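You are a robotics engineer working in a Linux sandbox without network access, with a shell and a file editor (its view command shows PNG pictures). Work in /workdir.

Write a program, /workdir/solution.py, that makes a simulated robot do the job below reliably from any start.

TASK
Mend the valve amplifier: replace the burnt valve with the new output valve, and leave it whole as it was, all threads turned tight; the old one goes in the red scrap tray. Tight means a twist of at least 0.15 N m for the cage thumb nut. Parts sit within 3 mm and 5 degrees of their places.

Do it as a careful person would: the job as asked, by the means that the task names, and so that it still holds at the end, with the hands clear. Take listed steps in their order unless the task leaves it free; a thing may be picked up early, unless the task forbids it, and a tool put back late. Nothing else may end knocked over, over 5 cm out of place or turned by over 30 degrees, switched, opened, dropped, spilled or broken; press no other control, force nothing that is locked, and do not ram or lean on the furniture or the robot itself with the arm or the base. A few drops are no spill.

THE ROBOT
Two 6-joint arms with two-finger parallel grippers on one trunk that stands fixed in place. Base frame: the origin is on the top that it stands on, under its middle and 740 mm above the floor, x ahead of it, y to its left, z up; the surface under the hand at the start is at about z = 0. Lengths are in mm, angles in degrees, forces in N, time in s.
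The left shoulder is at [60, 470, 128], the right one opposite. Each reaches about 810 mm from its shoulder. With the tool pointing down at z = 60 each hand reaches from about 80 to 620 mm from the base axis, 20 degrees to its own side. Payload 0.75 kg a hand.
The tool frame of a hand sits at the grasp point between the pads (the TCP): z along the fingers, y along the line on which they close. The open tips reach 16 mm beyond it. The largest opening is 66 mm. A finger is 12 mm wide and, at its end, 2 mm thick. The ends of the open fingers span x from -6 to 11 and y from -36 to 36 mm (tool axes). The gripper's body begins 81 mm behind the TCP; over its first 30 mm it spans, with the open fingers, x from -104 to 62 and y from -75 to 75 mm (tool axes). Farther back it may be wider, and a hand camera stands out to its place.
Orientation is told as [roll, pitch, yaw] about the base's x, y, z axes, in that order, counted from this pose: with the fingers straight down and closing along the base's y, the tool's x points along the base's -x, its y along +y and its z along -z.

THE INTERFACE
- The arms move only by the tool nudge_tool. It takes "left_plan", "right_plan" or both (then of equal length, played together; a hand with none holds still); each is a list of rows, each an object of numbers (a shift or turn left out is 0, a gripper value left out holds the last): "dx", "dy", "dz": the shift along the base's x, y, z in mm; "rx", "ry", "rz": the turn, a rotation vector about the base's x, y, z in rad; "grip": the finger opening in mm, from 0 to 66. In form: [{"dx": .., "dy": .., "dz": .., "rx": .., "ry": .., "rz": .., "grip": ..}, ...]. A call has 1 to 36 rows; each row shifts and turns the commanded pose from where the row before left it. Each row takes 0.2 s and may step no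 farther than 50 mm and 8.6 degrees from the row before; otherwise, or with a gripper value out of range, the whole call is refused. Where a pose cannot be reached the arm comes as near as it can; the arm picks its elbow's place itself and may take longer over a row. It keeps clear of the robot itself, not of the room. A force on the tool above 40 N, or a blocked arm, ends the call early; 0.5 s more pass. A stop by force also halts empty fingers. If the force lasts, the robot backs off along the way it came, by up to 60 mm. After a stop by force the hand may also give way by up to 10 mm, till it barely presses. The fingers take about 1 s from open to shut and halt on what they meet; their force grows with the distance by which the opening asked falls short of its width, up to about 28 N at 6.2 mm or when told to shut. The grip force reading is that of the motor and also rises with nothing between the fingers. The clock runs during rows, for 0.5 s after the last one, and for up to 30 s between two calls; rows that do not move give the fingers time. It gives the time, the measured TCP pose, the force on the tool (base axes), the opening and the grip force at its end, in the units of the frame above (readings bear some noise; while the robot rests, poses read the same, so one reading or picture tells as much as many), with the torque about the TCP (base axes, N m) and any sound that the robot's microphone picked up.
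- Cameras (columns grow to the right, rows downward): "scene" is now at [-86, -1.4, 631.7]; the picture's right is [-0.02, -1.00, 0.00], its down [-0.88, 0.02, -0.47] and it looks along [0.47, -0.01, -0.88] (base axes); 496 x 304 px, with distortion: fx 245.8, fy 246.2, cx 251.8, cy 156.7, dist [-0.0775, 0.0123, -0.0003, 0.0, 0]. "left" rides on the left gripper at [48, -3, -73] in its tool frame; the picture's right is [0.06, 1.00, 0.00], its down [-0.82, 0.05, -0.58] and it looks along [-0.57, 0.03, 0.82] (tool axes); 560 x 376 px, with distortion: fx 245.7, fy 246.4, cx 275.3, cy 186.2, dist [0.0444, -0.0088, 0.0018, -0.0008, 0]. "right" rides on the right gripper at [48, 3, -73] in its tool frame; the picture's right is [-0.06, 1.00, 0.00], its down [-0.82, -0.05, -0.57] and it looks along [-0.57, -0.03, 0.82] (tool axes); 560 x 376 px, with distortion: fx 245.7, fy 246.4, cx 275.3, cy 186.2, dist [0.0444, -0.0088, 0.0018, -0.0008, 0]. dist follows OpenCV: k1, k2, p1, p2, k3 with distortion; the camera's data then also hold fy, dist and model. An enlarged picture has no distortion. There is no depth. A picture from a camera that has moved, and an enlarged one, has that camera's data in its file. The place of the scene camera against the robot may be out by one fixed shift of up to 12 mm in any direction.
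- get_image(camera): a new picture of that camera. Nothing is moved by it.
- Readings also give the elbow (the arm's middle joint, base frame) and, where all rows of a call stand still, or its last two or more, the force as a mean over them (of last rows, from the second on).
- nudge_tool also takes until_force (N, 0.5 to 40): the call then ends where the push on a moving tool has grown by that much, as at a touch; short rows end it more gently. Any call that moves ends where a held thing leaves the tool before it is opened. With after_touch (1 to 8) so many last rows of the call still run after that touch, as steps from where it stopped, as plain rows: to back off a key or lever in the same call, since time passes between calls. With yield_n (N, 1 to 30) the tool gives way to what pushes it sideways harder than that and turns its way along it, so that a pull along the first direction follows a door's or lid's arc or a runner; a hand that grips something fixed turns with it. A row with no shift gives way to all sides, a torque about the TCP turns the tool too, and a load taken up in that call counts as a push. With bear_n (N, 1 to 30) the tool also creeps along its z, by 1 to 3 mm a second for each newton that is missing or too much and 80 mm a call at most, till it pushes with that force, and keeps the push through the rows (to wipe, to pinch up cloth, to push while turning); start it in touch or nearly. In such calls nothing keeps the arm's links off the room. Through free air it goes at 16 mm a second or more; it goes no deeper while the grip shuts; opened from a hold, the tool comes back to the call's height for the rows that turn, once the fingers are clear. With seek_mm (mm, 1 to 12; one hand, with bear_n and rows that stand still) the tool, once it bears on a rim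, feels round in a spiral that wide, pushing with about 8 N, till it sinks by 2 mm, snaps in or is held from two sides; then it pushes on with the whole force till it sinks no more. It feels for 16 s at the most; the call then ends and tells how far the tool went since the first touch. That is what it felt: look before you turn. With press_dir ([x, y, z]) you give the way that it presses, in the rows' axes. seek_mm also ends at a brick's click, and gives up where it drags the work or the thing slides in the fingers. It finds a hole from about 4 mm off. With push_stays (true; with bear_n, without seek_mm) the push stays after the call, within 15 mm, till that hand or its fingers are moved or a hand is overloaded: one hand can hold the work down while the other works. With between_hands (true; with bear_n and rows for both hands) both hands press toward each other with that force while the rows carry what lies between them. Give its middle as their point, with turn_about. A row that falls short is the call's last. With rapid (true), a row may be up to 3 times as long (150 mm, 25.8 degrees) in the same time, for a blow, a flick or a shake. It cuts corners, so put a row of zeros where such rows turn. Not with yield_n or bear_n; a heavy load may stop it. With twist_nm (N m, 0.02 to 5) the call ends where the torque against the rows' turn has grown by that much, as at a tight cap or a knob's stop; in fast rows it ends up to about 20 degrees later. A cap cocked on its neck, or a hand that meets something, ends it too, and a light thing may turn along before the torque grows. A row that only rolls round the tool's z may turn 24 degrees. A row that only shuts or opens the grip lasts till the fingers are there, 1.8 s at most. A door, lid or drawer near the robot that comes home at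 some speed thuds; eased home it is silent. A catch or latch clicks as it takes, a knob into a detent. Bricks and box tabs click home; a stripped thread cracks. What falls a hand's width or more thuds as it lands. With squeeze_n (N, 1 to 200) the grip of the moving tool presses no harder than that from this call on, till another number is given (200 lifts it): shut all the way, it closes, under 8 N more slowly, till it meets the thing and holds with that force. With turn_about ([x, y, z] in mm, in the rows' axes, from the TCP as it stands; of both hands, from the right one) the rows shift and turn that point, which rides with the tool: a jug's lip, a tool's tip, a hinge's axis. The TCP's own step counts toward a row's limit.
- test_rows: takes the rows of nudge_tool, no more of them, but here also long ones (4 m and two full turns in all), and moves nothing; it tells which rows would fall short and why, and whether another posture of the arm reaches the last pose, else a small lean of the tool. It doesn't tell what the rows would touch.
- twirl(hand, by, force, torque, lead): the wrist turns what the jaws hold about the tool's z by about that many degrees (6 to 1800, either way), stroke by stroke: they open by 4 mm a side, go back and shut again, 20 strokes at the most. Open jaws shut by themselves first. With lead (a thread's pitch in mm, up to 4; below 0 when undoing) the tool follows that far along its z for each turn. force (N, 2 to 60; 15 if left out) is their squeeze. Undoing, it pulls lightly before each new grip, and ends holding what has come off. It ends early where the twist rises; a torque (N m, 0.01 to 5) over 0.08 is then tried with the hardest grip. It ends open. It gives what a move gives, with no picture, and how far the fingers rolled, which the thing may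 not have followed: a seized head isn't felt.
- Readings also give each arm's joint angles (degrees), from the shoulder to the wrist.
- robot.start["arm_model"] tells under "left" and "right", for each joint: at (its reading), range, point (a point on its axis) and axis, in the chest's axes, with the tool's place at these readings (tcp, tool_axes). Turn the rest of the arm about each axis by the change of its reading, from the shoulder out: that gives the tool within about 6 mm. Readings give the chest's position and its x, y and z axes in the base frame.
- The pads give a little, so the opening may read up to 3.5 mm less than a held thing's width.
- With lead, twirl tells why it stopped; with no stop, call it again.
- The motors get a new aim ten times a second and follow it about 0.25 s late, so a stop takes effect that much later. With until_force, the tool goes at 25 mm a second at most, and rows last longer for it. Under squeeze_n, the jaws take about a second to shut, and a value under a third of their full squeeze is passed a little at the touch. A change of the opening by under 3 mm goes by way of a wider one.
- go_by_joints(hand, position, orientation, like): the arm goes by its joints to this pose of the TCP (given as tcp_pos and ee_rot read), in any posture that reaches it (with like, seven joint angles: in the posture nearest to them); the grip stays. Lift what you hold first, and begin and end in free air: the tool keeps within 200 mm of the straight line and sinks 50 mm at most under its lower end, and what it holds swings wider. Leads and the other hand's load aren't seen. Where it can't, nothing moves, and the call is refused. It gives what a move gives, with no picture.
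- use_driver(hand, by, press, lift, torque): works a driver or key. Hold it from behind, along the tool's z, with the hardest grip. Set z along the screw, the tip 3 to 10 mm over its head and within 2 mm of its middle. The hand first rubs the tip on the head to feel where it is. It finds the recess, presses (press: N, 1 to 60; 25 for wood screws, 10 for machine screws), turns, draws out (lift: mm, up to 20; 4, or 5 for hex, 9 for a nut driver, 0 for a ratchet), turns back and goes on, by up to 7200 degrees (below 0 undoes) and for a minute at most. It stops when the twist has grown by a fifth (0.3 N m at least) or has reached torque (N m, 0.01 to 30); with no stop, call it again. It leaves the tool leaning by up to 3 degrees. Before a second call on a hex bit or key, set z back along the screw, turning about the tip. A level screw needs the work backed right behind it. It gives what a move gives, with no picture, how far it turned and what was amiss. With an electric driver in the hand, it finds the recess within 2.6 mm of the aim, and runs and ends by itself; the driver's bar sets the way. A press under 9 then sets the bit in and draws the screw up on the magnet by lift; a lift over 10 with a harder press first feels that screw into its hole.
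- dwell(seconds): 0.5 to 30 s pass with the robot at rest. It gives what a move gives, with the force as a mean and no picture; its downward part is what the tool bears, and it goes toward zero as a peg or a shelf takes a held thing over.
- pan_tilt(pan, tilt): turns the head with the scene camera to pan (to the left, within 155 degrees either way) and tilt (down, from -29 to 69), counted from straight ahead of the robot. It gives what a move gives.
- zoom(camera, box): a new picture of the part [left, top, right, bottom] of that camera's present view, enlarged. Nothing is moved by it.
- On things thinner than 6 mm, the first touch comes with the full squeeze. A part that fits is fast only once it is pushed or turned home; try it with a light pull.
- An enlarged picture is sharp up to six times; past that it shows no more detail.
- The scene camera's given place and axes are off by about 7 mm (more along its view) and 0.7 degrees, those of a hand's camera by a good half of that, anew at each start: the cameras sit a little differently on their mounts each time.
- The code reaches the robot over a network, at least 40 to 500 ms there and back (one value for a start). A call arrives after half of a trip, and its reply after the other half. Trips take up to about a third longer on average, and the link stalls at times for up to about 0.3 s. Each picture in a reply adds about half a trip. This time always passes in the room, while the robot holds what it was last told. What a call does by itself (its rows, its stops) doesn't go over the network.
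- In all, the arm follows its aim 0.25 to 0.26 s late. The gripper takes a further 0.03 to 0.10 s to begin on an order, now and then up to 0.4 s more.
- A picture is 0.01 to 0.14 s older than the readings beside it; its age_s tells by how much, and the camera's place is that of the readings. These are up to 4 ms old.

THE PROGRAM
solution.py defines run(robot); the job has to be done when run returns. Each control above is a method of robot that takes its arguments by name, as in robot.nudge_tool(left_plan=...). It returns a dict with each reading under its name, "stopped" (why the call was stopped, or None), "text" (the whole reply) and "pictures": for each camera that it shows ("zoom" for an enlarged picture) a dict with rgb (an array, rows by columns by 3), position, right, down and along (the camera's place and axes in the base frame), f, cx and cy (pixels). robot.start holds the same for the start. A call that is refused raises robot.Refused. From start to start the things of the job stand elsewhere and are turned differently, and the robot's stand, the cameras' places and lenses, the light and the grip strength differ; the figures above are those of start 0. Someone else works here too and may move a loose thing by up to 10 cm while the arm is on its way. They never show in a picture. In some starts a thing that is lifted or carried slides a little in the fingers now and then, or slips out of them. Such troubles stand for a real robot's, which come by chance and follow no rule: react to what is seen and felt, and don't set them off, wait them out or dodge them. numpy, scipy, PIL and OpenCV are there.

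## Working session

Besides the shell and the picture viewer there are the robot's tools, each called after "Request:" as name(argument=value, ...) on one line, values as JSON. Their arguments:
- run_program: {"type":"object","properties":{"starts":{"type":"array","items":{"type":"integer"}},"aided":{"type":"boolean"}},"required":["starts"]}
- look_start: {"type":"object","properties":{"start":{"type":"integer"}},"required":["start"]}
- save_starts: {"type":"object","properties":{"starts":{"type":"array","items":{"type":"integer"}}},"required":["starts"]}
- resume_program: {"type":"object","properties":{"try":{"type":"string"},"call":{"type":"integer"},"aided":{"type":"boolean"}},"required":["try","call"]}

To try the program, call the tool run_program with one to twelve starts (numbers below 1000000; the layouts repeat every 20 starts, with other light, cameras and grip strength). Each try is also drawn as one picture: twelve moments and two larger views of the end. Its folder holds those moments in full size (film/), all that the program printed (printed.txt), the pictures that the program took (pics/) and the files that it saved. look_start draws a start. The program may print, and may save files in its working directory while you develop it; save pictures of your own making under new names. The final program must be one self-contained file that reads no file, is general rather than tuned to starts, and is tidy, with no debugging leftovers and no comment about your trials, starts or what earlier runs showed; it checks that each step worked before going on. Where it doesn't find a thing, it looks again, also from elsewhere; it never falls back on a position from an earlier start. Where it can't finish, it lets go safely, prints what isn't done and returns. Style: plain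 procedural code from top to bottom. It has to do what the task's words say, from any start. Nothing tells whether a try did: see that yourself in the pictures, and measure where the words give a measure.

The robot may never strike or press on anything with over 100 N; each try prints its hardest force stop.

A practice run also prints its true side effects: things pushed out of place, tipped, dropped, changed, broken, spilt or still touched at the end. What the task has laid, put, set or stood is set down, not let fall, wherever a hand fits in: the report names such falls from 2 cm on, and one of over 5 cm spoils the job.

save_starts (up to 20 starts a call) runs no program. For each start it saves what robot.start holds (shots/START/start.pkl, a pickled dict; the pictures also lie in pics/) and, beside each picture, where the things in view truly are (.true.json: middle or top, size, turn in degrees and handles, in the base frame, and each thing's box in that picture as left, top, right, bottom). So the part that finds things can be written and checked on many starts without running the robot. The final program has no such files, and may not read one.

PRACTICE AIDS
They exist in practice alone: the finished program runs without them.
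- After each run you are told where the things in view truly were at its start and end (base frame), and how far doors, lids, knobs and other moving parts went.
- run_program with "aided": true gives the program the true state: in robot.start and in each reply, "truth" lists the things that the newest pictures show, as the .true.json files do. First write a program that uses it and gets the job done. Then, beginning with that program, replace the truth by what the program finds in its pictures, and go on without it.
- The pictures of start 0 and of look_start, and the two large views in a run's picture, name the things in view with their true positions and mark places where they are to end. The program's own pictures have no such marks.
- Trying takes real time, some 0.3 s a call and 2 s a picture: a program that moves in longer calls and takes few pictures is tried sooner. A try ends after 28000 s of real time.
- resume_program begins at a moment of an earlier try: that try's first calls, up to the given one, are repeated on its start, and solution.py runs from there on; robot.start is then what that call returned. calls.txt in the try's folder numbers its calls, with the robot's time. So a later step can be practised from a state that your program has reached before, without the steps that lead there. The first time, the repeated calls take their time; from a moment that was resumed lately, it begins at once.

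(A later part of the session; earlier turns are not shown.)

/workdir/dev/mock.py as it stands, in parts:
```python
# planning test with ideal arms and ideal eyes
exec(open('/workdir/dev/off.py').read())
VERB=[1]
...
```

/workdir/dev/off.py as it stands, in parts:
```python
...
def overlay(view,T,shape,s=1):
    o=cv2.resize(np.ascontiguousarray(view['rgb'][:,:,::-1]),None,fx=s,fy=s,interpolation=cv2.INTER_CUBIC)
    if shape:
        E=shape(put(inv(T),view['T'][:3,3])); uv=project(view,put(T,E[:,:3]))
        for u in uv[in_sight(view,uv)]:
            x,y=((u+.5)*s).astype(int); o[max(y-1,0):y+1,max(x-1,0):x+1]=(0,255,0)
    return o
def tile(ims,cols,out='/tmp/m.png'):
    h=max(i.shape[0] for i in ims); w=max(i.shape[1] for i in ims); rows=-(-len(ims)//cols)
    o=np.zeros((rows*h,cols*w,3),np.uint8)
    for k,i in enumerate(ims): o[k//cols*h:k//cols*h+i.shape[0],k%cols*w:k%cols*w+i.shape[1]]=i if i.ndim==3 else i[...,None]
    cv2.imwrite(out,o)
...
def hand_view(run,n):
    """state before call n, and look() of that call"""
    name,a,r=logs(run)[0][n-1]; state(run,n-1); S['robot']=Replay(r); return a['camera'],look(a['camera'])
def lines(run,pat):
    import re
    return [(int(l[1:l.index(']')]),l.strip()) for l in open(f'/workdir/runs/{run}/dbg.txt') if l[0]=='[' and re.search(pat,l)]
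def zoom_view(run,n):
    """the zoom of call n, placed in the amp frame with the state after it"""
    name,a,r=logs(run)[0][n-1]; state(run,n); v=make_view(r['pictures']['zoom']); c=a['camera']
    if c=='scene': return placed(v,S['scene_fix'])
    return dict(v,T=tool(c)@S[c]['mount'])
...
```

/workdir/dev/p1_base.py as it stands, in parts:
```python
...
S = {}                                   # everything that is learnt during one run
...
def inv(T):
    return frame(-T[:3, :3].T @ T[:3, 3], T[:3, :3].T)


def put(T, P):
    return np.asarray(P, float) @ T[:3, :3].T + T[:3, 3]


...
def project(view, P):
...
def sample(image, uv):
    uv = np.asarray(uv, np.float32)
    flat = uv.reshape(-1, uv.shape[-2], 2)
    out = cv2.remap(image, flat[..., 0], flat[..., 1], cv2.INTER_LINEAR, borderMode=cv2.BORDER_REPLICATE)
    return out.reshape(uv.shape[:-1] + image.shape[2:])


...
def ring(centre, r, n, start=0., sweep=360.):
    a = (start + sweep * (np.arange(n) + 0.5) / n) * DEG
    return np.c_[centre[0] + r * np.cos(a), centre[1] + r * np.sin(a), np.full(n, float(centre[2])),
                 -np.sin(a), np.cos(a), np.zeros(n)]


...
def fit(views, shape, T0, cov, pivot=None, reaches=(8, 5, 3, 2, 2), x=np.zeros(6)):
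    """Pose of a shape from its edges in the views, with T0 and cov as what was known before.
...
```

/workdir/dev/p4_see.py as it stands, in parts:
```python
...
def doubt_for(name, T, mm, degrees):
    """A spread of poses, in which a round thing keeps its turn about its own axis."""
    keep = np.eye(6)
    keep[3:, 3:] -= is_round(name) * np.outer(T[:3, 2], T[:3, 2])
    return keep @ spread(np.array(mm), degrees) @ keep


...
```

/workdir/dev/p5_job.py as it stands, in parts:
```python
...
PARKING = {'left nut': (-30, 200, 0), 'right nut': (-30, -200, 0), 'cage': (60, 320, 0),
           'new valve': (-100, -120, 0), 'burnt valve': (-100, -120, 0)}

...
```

View /tmp/m.png

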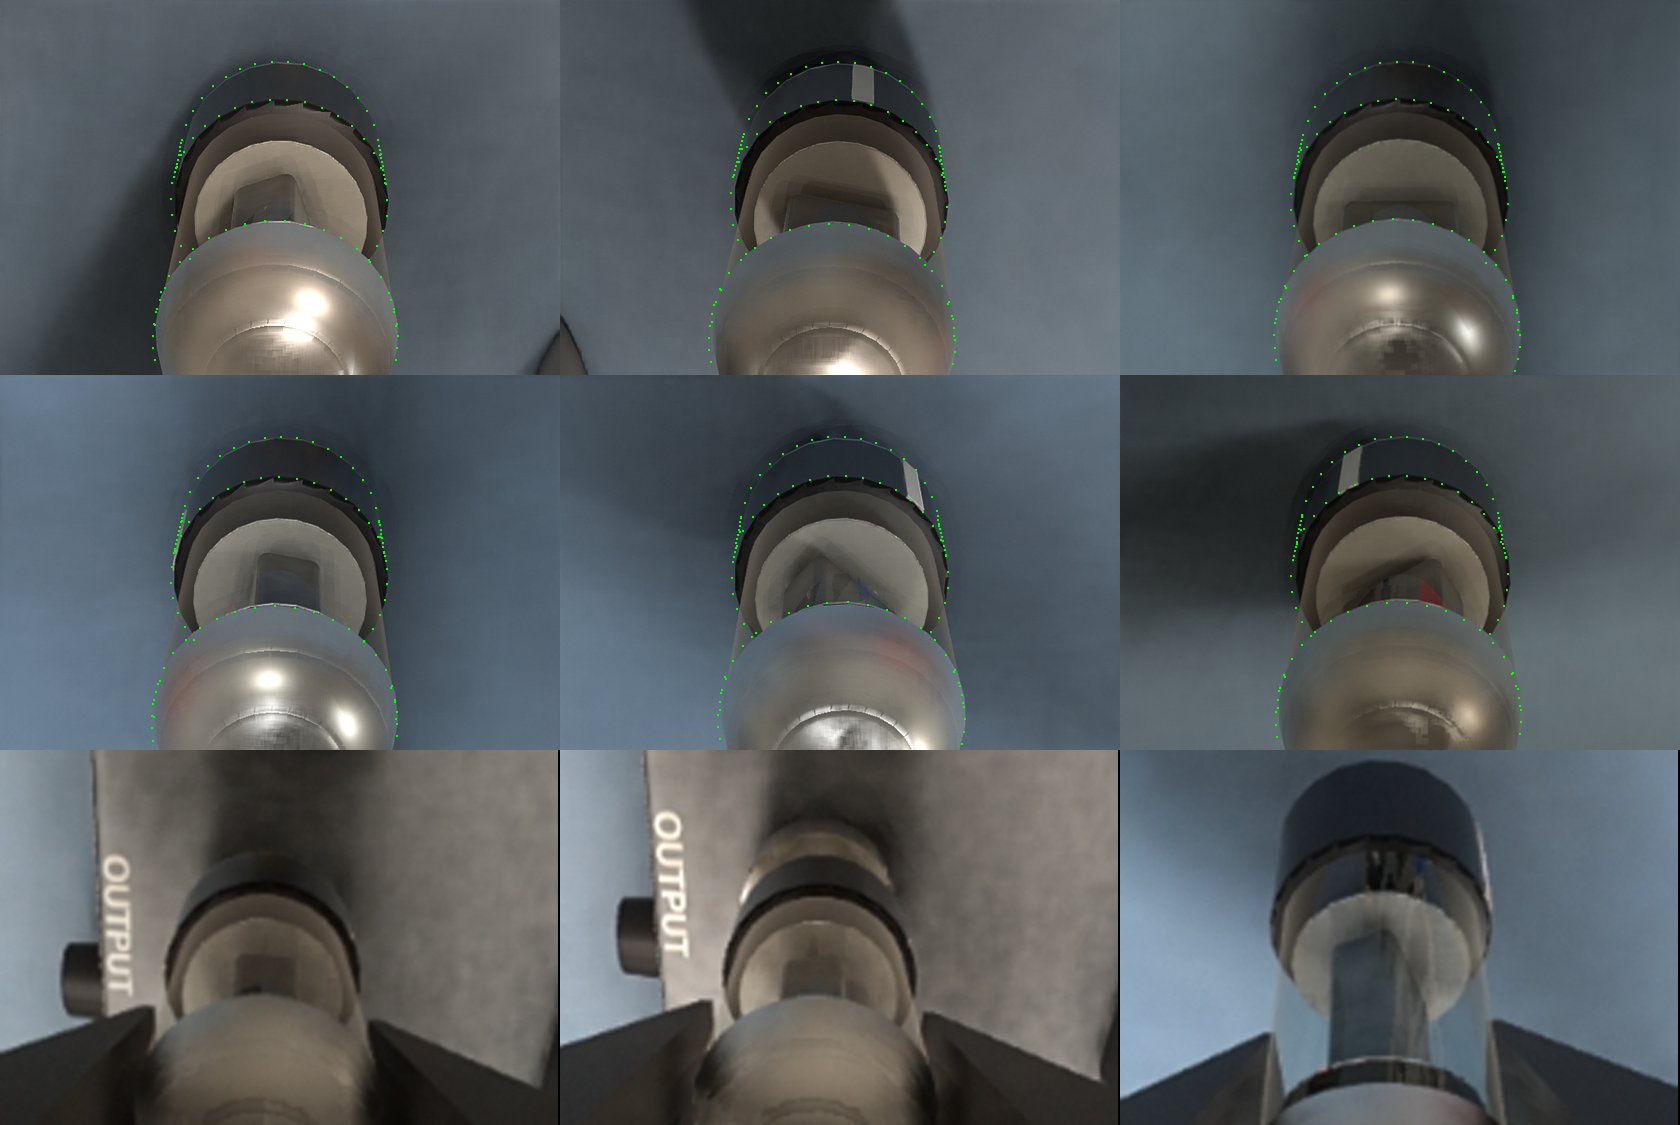

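```bash
cd /workdir; cat > /tmp/a.py <<'EOF'
exec(open('/workdir/dev/off.py').read())
# radial evidence for rings (r,z) on standing valves
acc=0; R=np.arange(9,17.1,.1); Z=np.arange(28,76,.25)
for run,n in (('024_start3',491),('024_start3',494),('024_start5',292),('024_start13',200),('024_start13',203),('024_start2',203)):
    v=zoom_view(run,n); T=S['at']['new valve']
    T=fit([v],valve_shape,T,doubt_for('new valve',T,(3,3,1),(.5,.5,.5)),reaches=(8,5,3,3))['T']
    eye=put(inv(T),v['T'][:3,3]); side=np.degrees(np.arctan2(eye[1],eye[0]))
    g=v['im'].mean(2); M=np.zeros((len(R),len(Z)))
    for i,r in enumerate(R):
        for j,z in enumerate(Z):
            a=[sample(g,project(v,put(T,ring((0,0,z),r+d,40,side-95,190)[:,:3]))).mean() for d in(-.25,.25)]
            M[i,j]=a[0]-a[1]
    acc=acc+M
    from scipy.ndimage import maximum_filter
    pk=np.argwhere((np.abs(M)==maximum_filter(np.abs(M),(15,15)))&(np.abs(M)>8))
    print(run,n,eye,[(round(R[i],1),Z[j],round(M[i,j])) for i,j in pk])
ims=[]
for s in (1,3,6,9):
    run=f'024_start{s}'; n=lines(run,'hold burnt')[1][0]; h,v=hand_view(run,n)
    ims.append(cv2.resize(overlay(v,S[h]['hold'],valve_shape,3)[90:900,540:1140],None,fx=.75,fy=.75))
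for s in (1,3,6,9):
    run=f'024_start{s}'; n=[n for n,l in lines(run,'tray at') if n>lines(run,'laying r')[0][0]][0] if lines(run,'laying r') else lines(run,'tray at')[-1][0]
    ims.append(overlay(zoom_view(run,n),S['at']['tray'],tray_shape,2)[:,270:720])
tile(ims,4)
EOF
rm -f /tmp/m.png; python3 /tmp/a.py 2>&1 | sed 's/np.float64//g'
```

```text
024_start3 491 [ 38.23 -56.88 201.62] [((9.0), (42.5), -10), ((9.6), (60.25), 15), ((11.8), (65.5), 16), ((12.6), (39.25), 65), ((14.3), (28.25), 23), ((14.5), (33.5), 29), ((14.6), (45.5), 33), ((14.8), (73.0), 31), ((16.1), (32.0), -36)]
024_start3 494 [-67.34 -11.5  197.92] [((9.0), (45.75), -9), ((9.4), (48.0), -9), ((9.9), (61.25), 14), ((10.5), (50.0), -8), ((11.6), (65.25), 15), ((12.6), (39.75), 43), ((14.5), (34.0), 44), ((14.6), (46.0), 19), ((15.2), (74.0), 10), ((16.1), (32.75), -59), ((16.3), (50.75), 9), ((16.7), (41.25), 9)]
024_start5 292 [ -8.76 -67.06 199.03] [((12.6), (39.5), 44), ((14.3), (28.75), 19), ((14.5), (34.0), 32), ((14.6), (45.75), 22), ((14.8), (73.25), 25), ((16.1), (32.75), -38)]
024_start13 200 [ -7.28 -69.76 194.55] [((9.0), (59.5), 16), ((11.1), (64.25), 18), ((12.6), (39.5), 57), ((14.3), (29.0), 21), ((14.5), (33.75), 26), ((14.5), (45.0), 26), ((14.6), (72.25), 19), ((16.0), (32.25), -34)]
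024_start13 203 [-49.77 -48.26 194.85] [((11.8), (65.75), 12), ((12.6), (28.0), 10), ((12.6), (40.0), 48), ((14.3), (29.25), 19), ((14.5), (34.0), 32), ((14.6), (45.75), 25), ((14.8), (73.25), 17), ((16.1), (32.75), -48), ((16.9), (52.0), 12)]
024_start2 203 [-60.97  32.73 197.12] [((11.9), (66.25), 17), ((12.6), (39.75), 47), ((13.6), (70.25), 17), ((14.4), (29.25), 18), ((14.5), (34.0), 26), ((14.5), (45.5), 24), ((16.1), (32.75), -37)]
```

View /tmp/m.png

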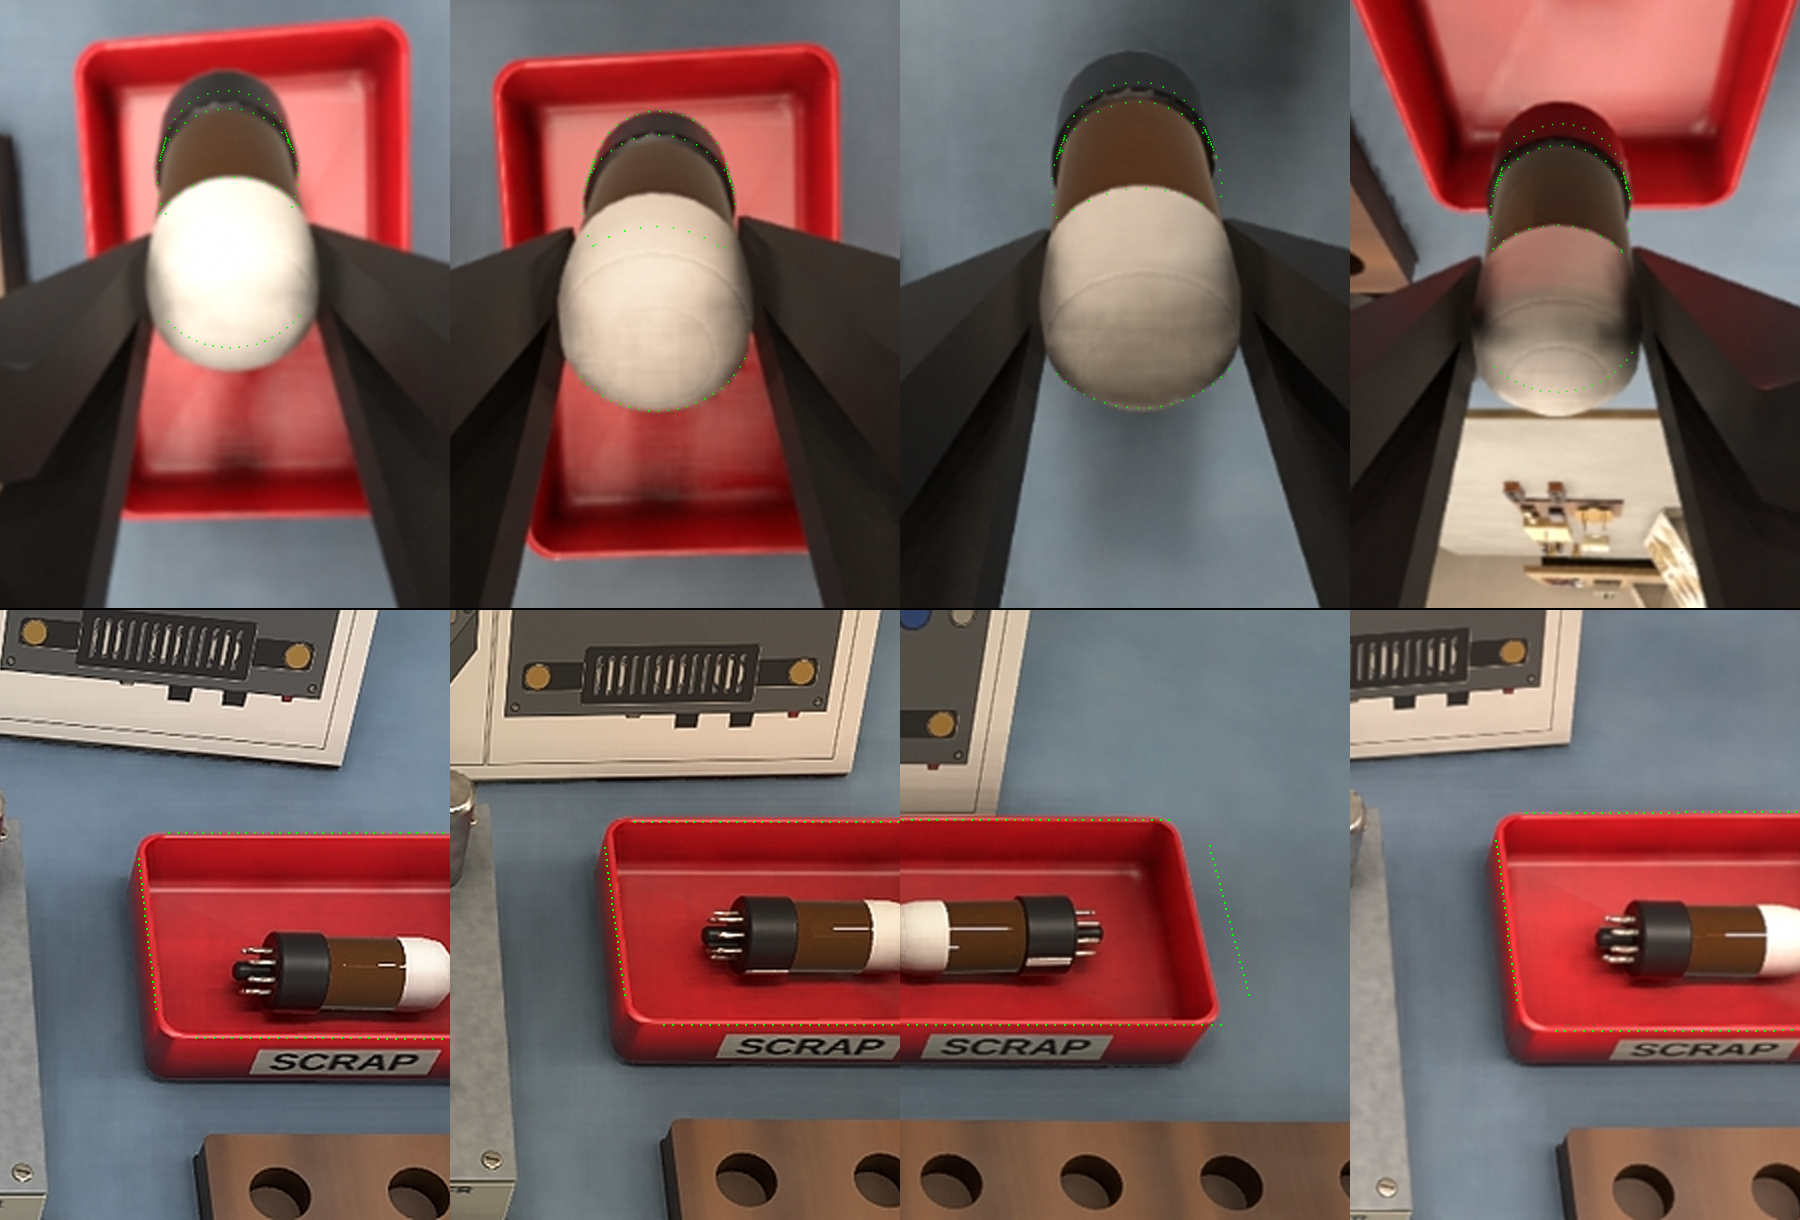

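```bash
cd /workdir; ls; ls dev; wc -l dev/p*.py; ls runs 2>/dev/null | tail -5
```

```text
dev
dev_bak1
dev_bak2
dev_bak3
mk.py
mont.py
pics
runs
shots
solution.py
start0
ba0.py
ba1.py
core.py
core_v1.py
dbg.py
e1.py
e10.py
e11.py
e12.py
e2.py
e3.py
e4.py
e5.py
e6.py
e7.py
e8.py
e9.py
ed.py
f1.py
f2.py
f3.py
f4.py
f5.py
fin1.py
fin2.pkl
fin2.py
fr1.py
fr2.py
fr3.py
g1.py
kin1.py
lastscene.py
lib0.py
mock.py
off.py
p1_base.py
p2_arm.py
p3_move.py
p4_see.py
p5_job.py
t1.py
t2.py
trk.py
vt.py
  395 dev/p1_base.py
  174 dev/p2_arm.py
  242 dev/p3_move.py
  239 dev/p4_see.py
  621 dev/p5_job.py
 1671 total
024_start5
024_start6
024_start7
024_start8
024_start9
```

```bash
cd /workdir; cat dev/p1_base.py
```

```text
import itertools

import cv2
import numpy as np
from scipy.sparse.csgraph import dijkstra
from scipy.spatial.transform import Rotation as Rot

S = {}                                   # everything that is learnt during one run
SIDE = {'left': 1, 'right': -1}
OTHER = {'left': 'right', 'right': 'left'}
DEG = np.pi / 180
UP = np.array([0., 0., 1.])
FINGERS_DOWN = np.diag([-1., 1., -1.])
JOINTS = [0, 1, 3, 4, 5, 6]


class Missed(Exception):
    """A step did not work out."""


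# ---------------------------------------------------------------- frames

def frame(p=(0, 0, 0), R=np.eye(3)):
    T = np.eye(4)
    T[:3, :3], T[:3, 3] = R, p
    return T


def turn(v):
    return Rot.from_rotvec(np.array(v, float)).as_matrix()


def inv(T):
    return frame(-T[:3, :3].T @ T[:3, 3], T[:3, :3].T)


def put(T, P):
    return np.asarray(P, float) @ T[:3, :3].T + T[:3, 3]


def shifted(T, x, pivot=None):
    """T shifted by x[:3] and turned by the rotation vector x[3:] about the pivot."""
    pivot = T[:3, 3] if pivot is None else pivot
    R = turn(x[3:])
    return frame(pivot + R @ (T[:3, 3] - pivot) + x[:3], R @ T[:3, :3])


def between(A, B):
    """The shift and the turn that take A to B."""
    return np.r_[B[:3, 3] - A[:3, 3], Rot.from_matrix(B[:3, :3] @ A[:3, :3].T).as_rotvec()]


def raised(T, dz):
    return frame(T[:3, 3] + dz * UP, T[:3, :3])


def upright(p, yaw):
    """Tool pose with the fingers straight down."""
    return frame(p, turn(UP * yaw * DEG) @ FINGERS_DOWN)


def wrap(angle):
    return (angle + 180) % 360 - 180


def yaw_of(T):
    """Turn of a thing, or of a tool that points down, about the vertical."""
    return np.degrees(np.arctan2(-T[0, 1], T[1, 1]))


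def spread(mm, degrees):
    return np.diag(np.r_[np.ones(3) * mm, np.ones(3) * np.multiply(degrees, DEG)] ** 2)


def lattice(*axes):
    return np.stack(np.meshgrid(*[np.atleast_1d(a) for a in axes], indexing='ij'), -1).reshape(-1, len(axes)) * 1.


def span(half, step):
    return np.arange(-half, half + step / 2, step)


# ---------------------------------------------------------------- pictures

def make_view(picture):
    R = Rot.from_matrix(np.array([picture['right'], picture['down'], picture['along']], float).T).as_matrix()
    rgb = np.ascontiguousarray(picture['rgb'])
    return dict(T=frame(picture['position'], R), f=np.array([picture['f'], picture.get('fy', picture['f'])]),
                c=np.array([picture['cx'], picture['cy']]), dist=np.array(picture.get('dist', np.zeros(5)), float),
                rgb=rgb, im=16 * np.sqrt(cv2.GaussianBlur(rgb.astype(np.float32), (0, 0), 0.6) + 4),
                hidden=np.zeros(rgb.shape[:2], bool))


def project(view, P):
    q = (np.asarray(P, float) - view['T'][:3, 3]) @ view['T'][:3, :3]
    depth = np.maximum(q[..., 2], 0.45 * np.hypot(q[..., 0], q[..., 1]) + 1e-6)
    x, y = q[..., 0] / depth, q[..., 1] / depth
    k1, k2, p1, p2, k3 = view['dist']
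    r = x * x + y * y
    g = 1 + r * (k1 + r * (k2 + r * k3))
    return np.stack([x * g + 2 * p1 * x * y + p2 * (r + 2 * x * x),
                     y * g + p1 * (r + 2 * y * y) + 2 * p2 * x * y], -1) * view['f'] + view['c']


def rays(view, uv):
    K = np.array([[view['f'][0], 0, view['c'][0]], [0, view['f'][1], view['c'][1]], [0, 0, 1]])
    n = cv2.undistortPoints(np.asarray(uv, float).reshape(-1, 1, 2), K, view['dist']).reshape(-1, 2)
    return np.c_[n, np.ones(len(n))] @ view['T'][:3, :3].T


def at_height(view, uv, z):
    eye, d = view['T'][:3, 3], rays(view, uv)
    return eye + d * ((z - eye[2]) / d[:, 2])[:, None]


def sample(image, uv):
    uv = np.asarray(uv, np.float32)
    flat = uv.reshape(-1, uv.shape[-2], 2)
    out = cv2.remap(image, flat[..., 0], flat[..., 1], cv2.INTER_LINEAR, borderMode=cv2.BORDER_REPLICATE)
    return out.reshape(uv.shape[:-1] + image.shape[2:])


def in_sight(view, uv, margin=3):
    h, w = view['hidden'].shape
    u, v = uv[..., 0], uv[..., 1]
    inside = (u > margin) & (u < w - 1 - margin) & (v > margin) & (v < h - 1 - margin)
    return inside & ~view['hidden'][np.clip(v, 0, h - 1).astype(int), np.clip(u, 0, w - 1).astype(int)]


def hide(view, P, margin=4):
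    """Leaves out of the view what lies behind the hull of the points P."""
    mask = np.zeros(view['hidden'].shape, np.uint8)
    cv2.fillConvexPoly(mask, cv2.convexHull(np.round(project(view, P)).astype(np.int32)), 1)
    view['hidden'] = view['hidden'] | (cv2.dilate(mask, np.ones((2 * margin + 1,) * 2)) > 0)


# ---------------------------------------------------------------- shapes: rows of edge points and their directions

def line(a, b, n):
    a, b = np.array(a, float), np.array(b, float)
    t = (np.arange(n) + 0.5) / n
    return np.c_[a + t[:, None] * (b - a), np.tile((b - a) / np.linalg.norm(b - a), (n, 1))]


def ring(centre, r, n, start=0., sweep=360.):
    a = (start + sweep * (np.arange(n) + 0.5) / n) * DEG
    return np.c_[centre[0] + r * np.cos(a), centre[1] + r * np.sin(a), np.full(n, float(centre[2])),
                 -np.sin(a), np.cos(a), np.zeros(n)]


def oblong(x0, x1, y0, y1, z, nx, ny, cut=2):
    return ([line((x, y0 + cut, z), (x, y1 - cut, z), ny) for x in (x0, x1)]
            + [line((x0 + cut, y, z), (x1 - cut, y, z), nx) for y in (y0, y1)])


def corners(box):
    return np.array([[x, y, z] for x in box[0:2] for y in box[2:4] for z in box[4:6]], float)


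def unblocked(E, eye, boxes):
    """The edge points that no box (x0, x1, y0, y1, z0, z1) hides from the eye."""
    boxes = np.array(boxes, float)[:, None]
    d = eye - E[:, :3]
    d = np.where(np.abs(d) < 1e-6, 1e-6, d)
    a, b = (boxes[..., 0::2] + 1.2 - E[:, :3]) / d, (boxes[..., 1::2] - 1.2 - E[:, :3]) / d
    near, far = np.minimum(a, b).max(-1), np.maximum(a, b).min(-1)
    return E[~((near < far) & (far > 0) & (near < 1)).any(0)]


STUD_Y, VALVE_Y, DECK = 122., 54., 56.
TRANSFORMERS = ((84.45, 114.5, 46.3, 130., DECK, 123.), (84.35, 114.3, -51., 14.8, DECK, 111.))
AMP_BOXES = ((-36, 132, -150, 150, 3, 55), (70, 129, 56, 119, DECK, 114), (72, 125, -43, 6, DECK, 104),
             (88, 112, -97, -73, DECK, 110), (92, 108, -135, -119, DECK, 101)) + TRANSFORMERS
SEATS = {'cage': frame((0, 0, DECK)), 'burnt valve': frame((0, 0, 57)), 'new valve': frame((0, 0, 57)),
         'left nut': frame((0, STUD_Y, 58)), 'right nut': frame((0, -STUD_Y, 58))}


def mounted(name):
    return np.array_equal(S['at'].get(name), SEATS.get(name, 0))


def cage_edges():
    E = oblong(-27.1, 27.1, -80.1, 80.1, 96, 12, 36, 5) + oblong(-27.1, 27.1, -80.1, 80.1, 81.1, 8, 24, 5)
    for s in (1, -1):
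        E += [line((x, s * 84, 0.6), (x, s * 131, 0.6), 12) for x in (-13.25, 13.25)]
        E.append(line((-9, s * 136.3, 0.6), (9, s * 136.3, 0.6), 6))
    return np.vstack(E)


def amp_shape(eye):
    """The amplifier, with the parts that are on it now; the origin is on the table under the middle socket."""
    E = oblong(-35.8, 132.5, -150, 150, 55.2, 40, 70) + oblong(-35.8, 132.5, -150, 150, 3.4, 20, 35)
    E += [ring((x, y, DECK), 3.45, 12) for x in (-27.45, 124.15) for y in (-141.25, 141.25)]
    for x0, x1, y0, y1, _, top in TRANSFORMERS:
        E += oblong(x0, x1, y0, y1, top, 7, 18)
        E += [line((x, y, 60), (x, y, top - 2), 10) for x in (x0, x1) for y in (y0, y1)]
    E += [ring((100.3, -84.3, 111.8), 14.6, 24), ring((100.6, -127.3, 102.4), 10.3, 16)]
    boxes = list(AMP_BOXES)
    if mounted('cage'):
        E.append(cage_edges() + [0, 0, DECK, 0, 0, 0])
        boxes.append((-27, 27, -80, 80, DECK, 152))
    else:
        middle = [0] * (mounted('burnt valve') or mounted('new valve'))
        boxes += [(-15, 15, y - 15, y + 15, DECK, 143) for y in [-VALVE_Y, VALVE_Y] + middle]
    for hand, s in SIDE.items():
        if mounted(hand + ' nut'):
            E.append(ring((0, s * STUD_Y, 76.3), 11.9, 32))
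            boxes.append((-11, 11, s * STUD_Y - 11, s * STUD_Y + 11, 66, 76))
    return unblocked(np.vstack(E), eye, boxes)


def cage_shape(eye):
    """The cage with the slots in its top; a slot's near edge is the cleaner one."""
    E = [line((-15, y + side, 96), (15, y + side, 96), 6 if side * (eye[1] - y) > 0 else 2)
         for y in span(66, 11) for side in (-2, 2)]
    return unblocked(np.vstack(E + [cage_edges()]), eye, [(-27, 27, -80, 80, 0, 96)])


def tray_shape(eye):
    return np.vstack(oblong(-50, 50, -75, 75, 34, 24, 36, 12))


def round_shape(eye, rings, walls, dome=None):
    """Edges of a thing that is round about its z: rings (r, z), walls (r, z0, z1) and a dome (r, z, height)."""
    far, side = np.hypot(eye[0], eye[1]), np.arctan2(eye[1], eye[0])
    E = [ring((0, 0, z), r, 40) for r, z in rings]
    for r, z0, z1 in walls:
        if far > max(1.2 * r, 0.15 * abs(eye[2])):
            for a in side + np.array([1, -1]) * np.arccos(r / far):
                E.append(line((r * np.cos(a), r * np.sin(a), z0 + 1), (r * np.cos(a), r * np.sin(a), z1 - 1), 10))
    E, solids = np.vstack(E), list(walls)
    if dome:
        r, z, height = dome
        size, solids = np.array([r, r, height]), solids + [(r, z - 1, z + 0.7 * height)]
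        to_eye = (eye - z * UP) / size
        far = np.linalg.norm(to_eye)
        R = Rot.align_vectors([to_eye / far], [UP])[0].as_matrix()
        outline = ring((0, 0, 1 / far), np.sqrt(1 - far ** -2), 60)
        outline = np.c_[outline[:, :3] @ R.T * size + z * UP, outline[:, 3:] @ R.T]
    way = (eye - E[:, :3]) / np.linalg.norm(eye - E[:, :3], axis=1)[:, None]
    P = E[:, None, :3] + way[:, None] * np.geomspace(2, 90, 30)[:, None]
    for r, z0, z1 in solids:
        inside = (np.hypot(P[..., 0], P[..., 1]) < r - 0.4) & (P[..., 2] > z0 + 0.3) & (P[..., 2] < z1 - 0.3)
        E, P = E[~inside.any(1)], P[~inside.any(1)]
    return np.vstack([E, outline[outline[:, 2] > z - 1]]) if dome else E


def nut_shape(eye):
    return round_shape(eye, [(11.9, 18.3), (11.9, 10.5), (7, 0)], [(11.9, 10, 19), (7, 0, 10)])


def valve_shape(eye):
    """The origin is at the tip of the spigot, and the white stripe faces -x."""
    return round_shape(eye, [(16.2, 14.5), (16.2, 33.2), (14.7, 73)], [(16.2, 14, 34)], (14.7, 75, 11))


def finger_shape(gap):
    E = []
    for s in (1, -1):
        E += [line((7.7, s * (gap / 2 + .1), 16), (0.1, s * gap / 2, 15.45), 10),
              line((-0.88, s * (gap / 2 - .05), 15.4), (-22.93, s * (gap / 2 + 6.08), -45), 40)[1:],
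              line((8.63, s * (gap / 2 + 1.93), 16), (15.96, s * (gap / 2 + 17.22), -20), 30)[1:]]
    return np.vstack(E)


FINGER_HULL = np.array([[9, 0, 16], [-1, 0, 16], [9, 2, 16], [-28, 7.6, -60], [16, 17.2, -20], [22, 45, -45],
                        [0, 45, -62], [0, 7.6, -62]])


def hoops(*sizes):
    return np.vstack([ring((0, 0, z), r, 8, 22.5)[:, :3] for r, z in sizes])


# For each kind of thing: its edges, points on its outside, the boxes that it fills and their rounding, the tilts at
# which it can rest, the height at which it is gripped, where that point then lies in the tool's frame, how far the
# fingers go down round it, the opening before and after, its weight, the points that have to meet their places, and
# how far one picture can be trusted on its height and tilt.
KINDS = {
    'nut': dict(shape=nut_shape, hull=hoops((7, 0), (12, 10), (12, 19)), boxes=[(-4, 4, -4, 4, 6, 12)], rounding=8,
                tilts=(0, 64, 90, 180), grip=14.5, pad=(1.5, 0, 9), depth=20, wide=36, width=22.4, weight=0.4,
                tips=[(0, 0, 0), (0, 0, 10)], trust=0.05),
    'valve': dict(shape=valve_shape, hull=hoops((4, 0), (16, 14), (16, 34), (15, 55), (15, 76), (8, 86)),
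                  boxes=[(0, 0, 0, 0, 16, 72)], rounding=16,
                  tilts=(0, 92), grip=66, pad=(1.5, 0, 8), depth=36, wide=42, width=27.6, weight=0.4,
                  tips=[(0, 0, 0), (0, 0, 20)], trust=1),
    'cage': dict(shape=cage_shape, hull=np.vstack([lattice((-27, 27), span(80, 32), (0, 48, 96)),
                                                   lattice((-13, 13), (-136, -110, 110, 136), 0)]),
                 boxes=[(-27, 27, -80, 80, 0, 96), (-13, 13, -136, 136, 0, 2)], rounding=0,
                 tilts=(0,), grip=88.5, pad=(0, 0, 5), depth=27, wide=66, width=53.4, weight=2,
                 tips=[(0, STUD_Y, 0), (0, -STUD_Y, 0)], trust=1),
    'tray': dict(shape=tray_shape, hull=corners((-50, 50, -75, 75, 0, 34)), rounding=0, tilts=(0,), trust=1,
                 boxes=[(-50, 50, -75, 75, 0, 4), (-50, -45, -75, 75, 0, 34), (45, 50, -75, 75, 0, 34),
                        (-50, 50, -75, -70, 0, 34), (-50, 50, 70, 75, 0, 34)])}


def kind(name):
    return KINDS[name.split()[-1]]


def is_round(name):
    return name.endswith(('nut', 'valve'))


def middle_of(name):
    return kind(name)['hull'][:, 2].max() / 2 * UP


# ---------------------------------------------------------------- fitting shapes to pictures

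def picture_edges(view, T, E):
    uv = project(view, put(T, E[:, :3]))
    t = project(view, put(T, E[:, :3] + 0.5 * E[:, 3:])) - uv
    return uv, t / (np.linalg.norm(t, axis=1)[:, None] + 1e-9)


def nearest_edges(view, T, shape, reach):
    """For each edge point of the shape: the edge next to it in the picture, its normal, and a weight."""
    E = shape(put(inv(T), view['T'][:3, 3]))
    uv, t = picture_edges(view, T, E)
    ok = in_sight(view, uv)
    E, uv, t = E[ok], uv[ok], t[ok]
    n = np.c_[-t[:, 1], t[:, 0]]
    if not len(E):
        return E[:, :3], uv, n, np.zeros(0)
    s = np.arange(-reach - 1.5, reach + 1.51, 0.5)
    profile = sum(sample(view['im'], (uv + k * t)[:, None] + s[None, :, None] * n[:, None]) for k in (-1, 0, 1)) / 3
    g, s = np.linalg.norm(profile[:, 4:] - profile[:, :-4], axis=2) / 2, s[2:-2]
    peak = (g[:, 1:-1] >= g[:, :-2]) & (g[:, 1:-1] > g[:, 2:])
    merit = peak * np.sqrt(g[:, 1:-1]) * np.exp(-0.5 * (s[1:-1] / (0.7 * reach)) ** 2)
    i, k = merit.argmax(1) + 1, np.arange(len(E))
    before, best, after = g[k, i - 1], g[k, i], g[k, i + 1]
    offset = np.clip(s[i] + 0.25 * (before - after) / np.minimum(before - 2 * best + after, -1e-6), -reach, reach)
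    return E[:, :3], uv + offset[:, None] * n, n, np.clip((best - 2) / 8, 0, 1) * (merit.max(1) > 0)


def fit(views, shape, T0, cov, pivot=None, reaches=(8, 5, 3, 2, 2), x=np.zeros(6)):
    """Pose of a shape from its edges in the views, with T0 and cov as what was known before.
    Gives the pose, its step x from T0, the share of edges that match, and the information of the pictures."""
    L = np.linalg.cholesky(cov + spread(1e-4, 1e-4))
    z = np.linalg.solve(L, x)
    for reach in reaches:
        found = [(view,) + nearest_edges(view, shifted(T0, L @ z, pivot), shape, reach) for view in views]
        weight = np.concatenate([f[4] for f in found])
        if len(weight) < 12:
            return dict(T=T0, x=np.zeros(6), score=0., count=0, info=np.zeros((6, 6)))

        def misses(step):
            T = shifted(T0, step, pivot)
            return np.concatenate([((project(v, put(T, P)) - uv) * n).sum(1) for v, P, uv, n, _ in found])

        for _ in range(3):
            r = misses(L @ z)
            J = np.stack([(misses(L @ z + e * h) - r) / h for e, h in zip(np.eye(6), [.01] * 3 + [1e-4] * 3)], 1)
            W = weight / (1 + (r / (0.25 * reach)) ** 2) ** 2 / 2
            info = J.T @ (J * W[:, None])
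            z = z - np.linalg.solve(L.T @ info @ L + np.eye(6), L.T @ J.T @ (W * r) + z)
    match = weight * np.exp(-misses(L @ z) ** 2)
    return dict(T=shifted(T0, L @ z, pivot), x=L @ z, score=match.mean(), count=len(weight), info=info)


def edge_maps(view):
    """For twelve directions: how much of an edge of that direction lies near each pixel."""
    im = cv2.GaussianBlur(view['im'], (0, 0), 0.8)
    gx, gy = cv2.Sobel(im, -1, 1, 0) / 8, cv2.Sobel(im, -1, 0, 1) / 8
    maps = []
    for a in np.arange(12) * np.pi / 12:
        along = np.linalg.norm(gx * np.cos(a) + gy * np.sin(a), axis=2)
        across = np.linalg.norm(gy * np.cos(a) - gx * np.sin(a), axis=2)
        m = np.clip((across - 2 * along - 1) / 5, 0, 1).astype(np.float32)
        m[view['hidden']] = 0.1
        m = cv2.GaussianBlur(cv2.dilate(m, np.ones((3, 3))), (0, 0), 1.5)
        maps.append(m - 0.5 * cv2.GaussianBlur(m, (0, 0), 12))
    return np.pad(np.array(maps), ((0, 0), (1, 1), (1, 1)))


def best_steps(view, shape, T0, steps, pivot, apart, n, maps=None):
    """The n steps from T0, a way apart, at which the shape lies best on the picture's edges, each with its merit."""
    maps = edge_maps(view) if maps is None else maps
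    E = shape(put(inv(T0), view['T'][:3, 3]))
    E = E[::len(E) // 200 + 1]
    P, D = put(T0, E[:, :3]) - pivot, E[:, 3:] @ T0[:3, :3].T
    merit = []
    for part in np.array_split(steps, len(steps) // 1500 + 1):
        R = Rot.from_rotvec(part[:, 3:]).as_matrix().transpose(0, 2, 1)
        Q = P @ R + pivot + part[:, None, :3]
        uv = project(view, Q)
        t = project(view, Q + 0.5 * D @ R) - uv
        way = np.round(np.arctan2(t[..., 1], t[..., 0]) * 12 / np.pi).astype(int) % 12
        merit.append(maps[way, np.clip(uv[..., 1] + 1.5, 0, maps.shape[1] - 1).astype(int),
                          np.clip(uv[..., 0] + 1.5, 0, maps.shape[2] - 1).astype(int)].sum(1) / np.sqrt(len(E) + 1))
    merit, best = np.concatenate(merit), []
    for _ in range(n):
        best.append((merit.max(), steps[merit.argmax()]))
        merit[np.linalg.norm((steps - best[-1][1]) / apart, axis=1) < 1] = -np.inf
    return best
```

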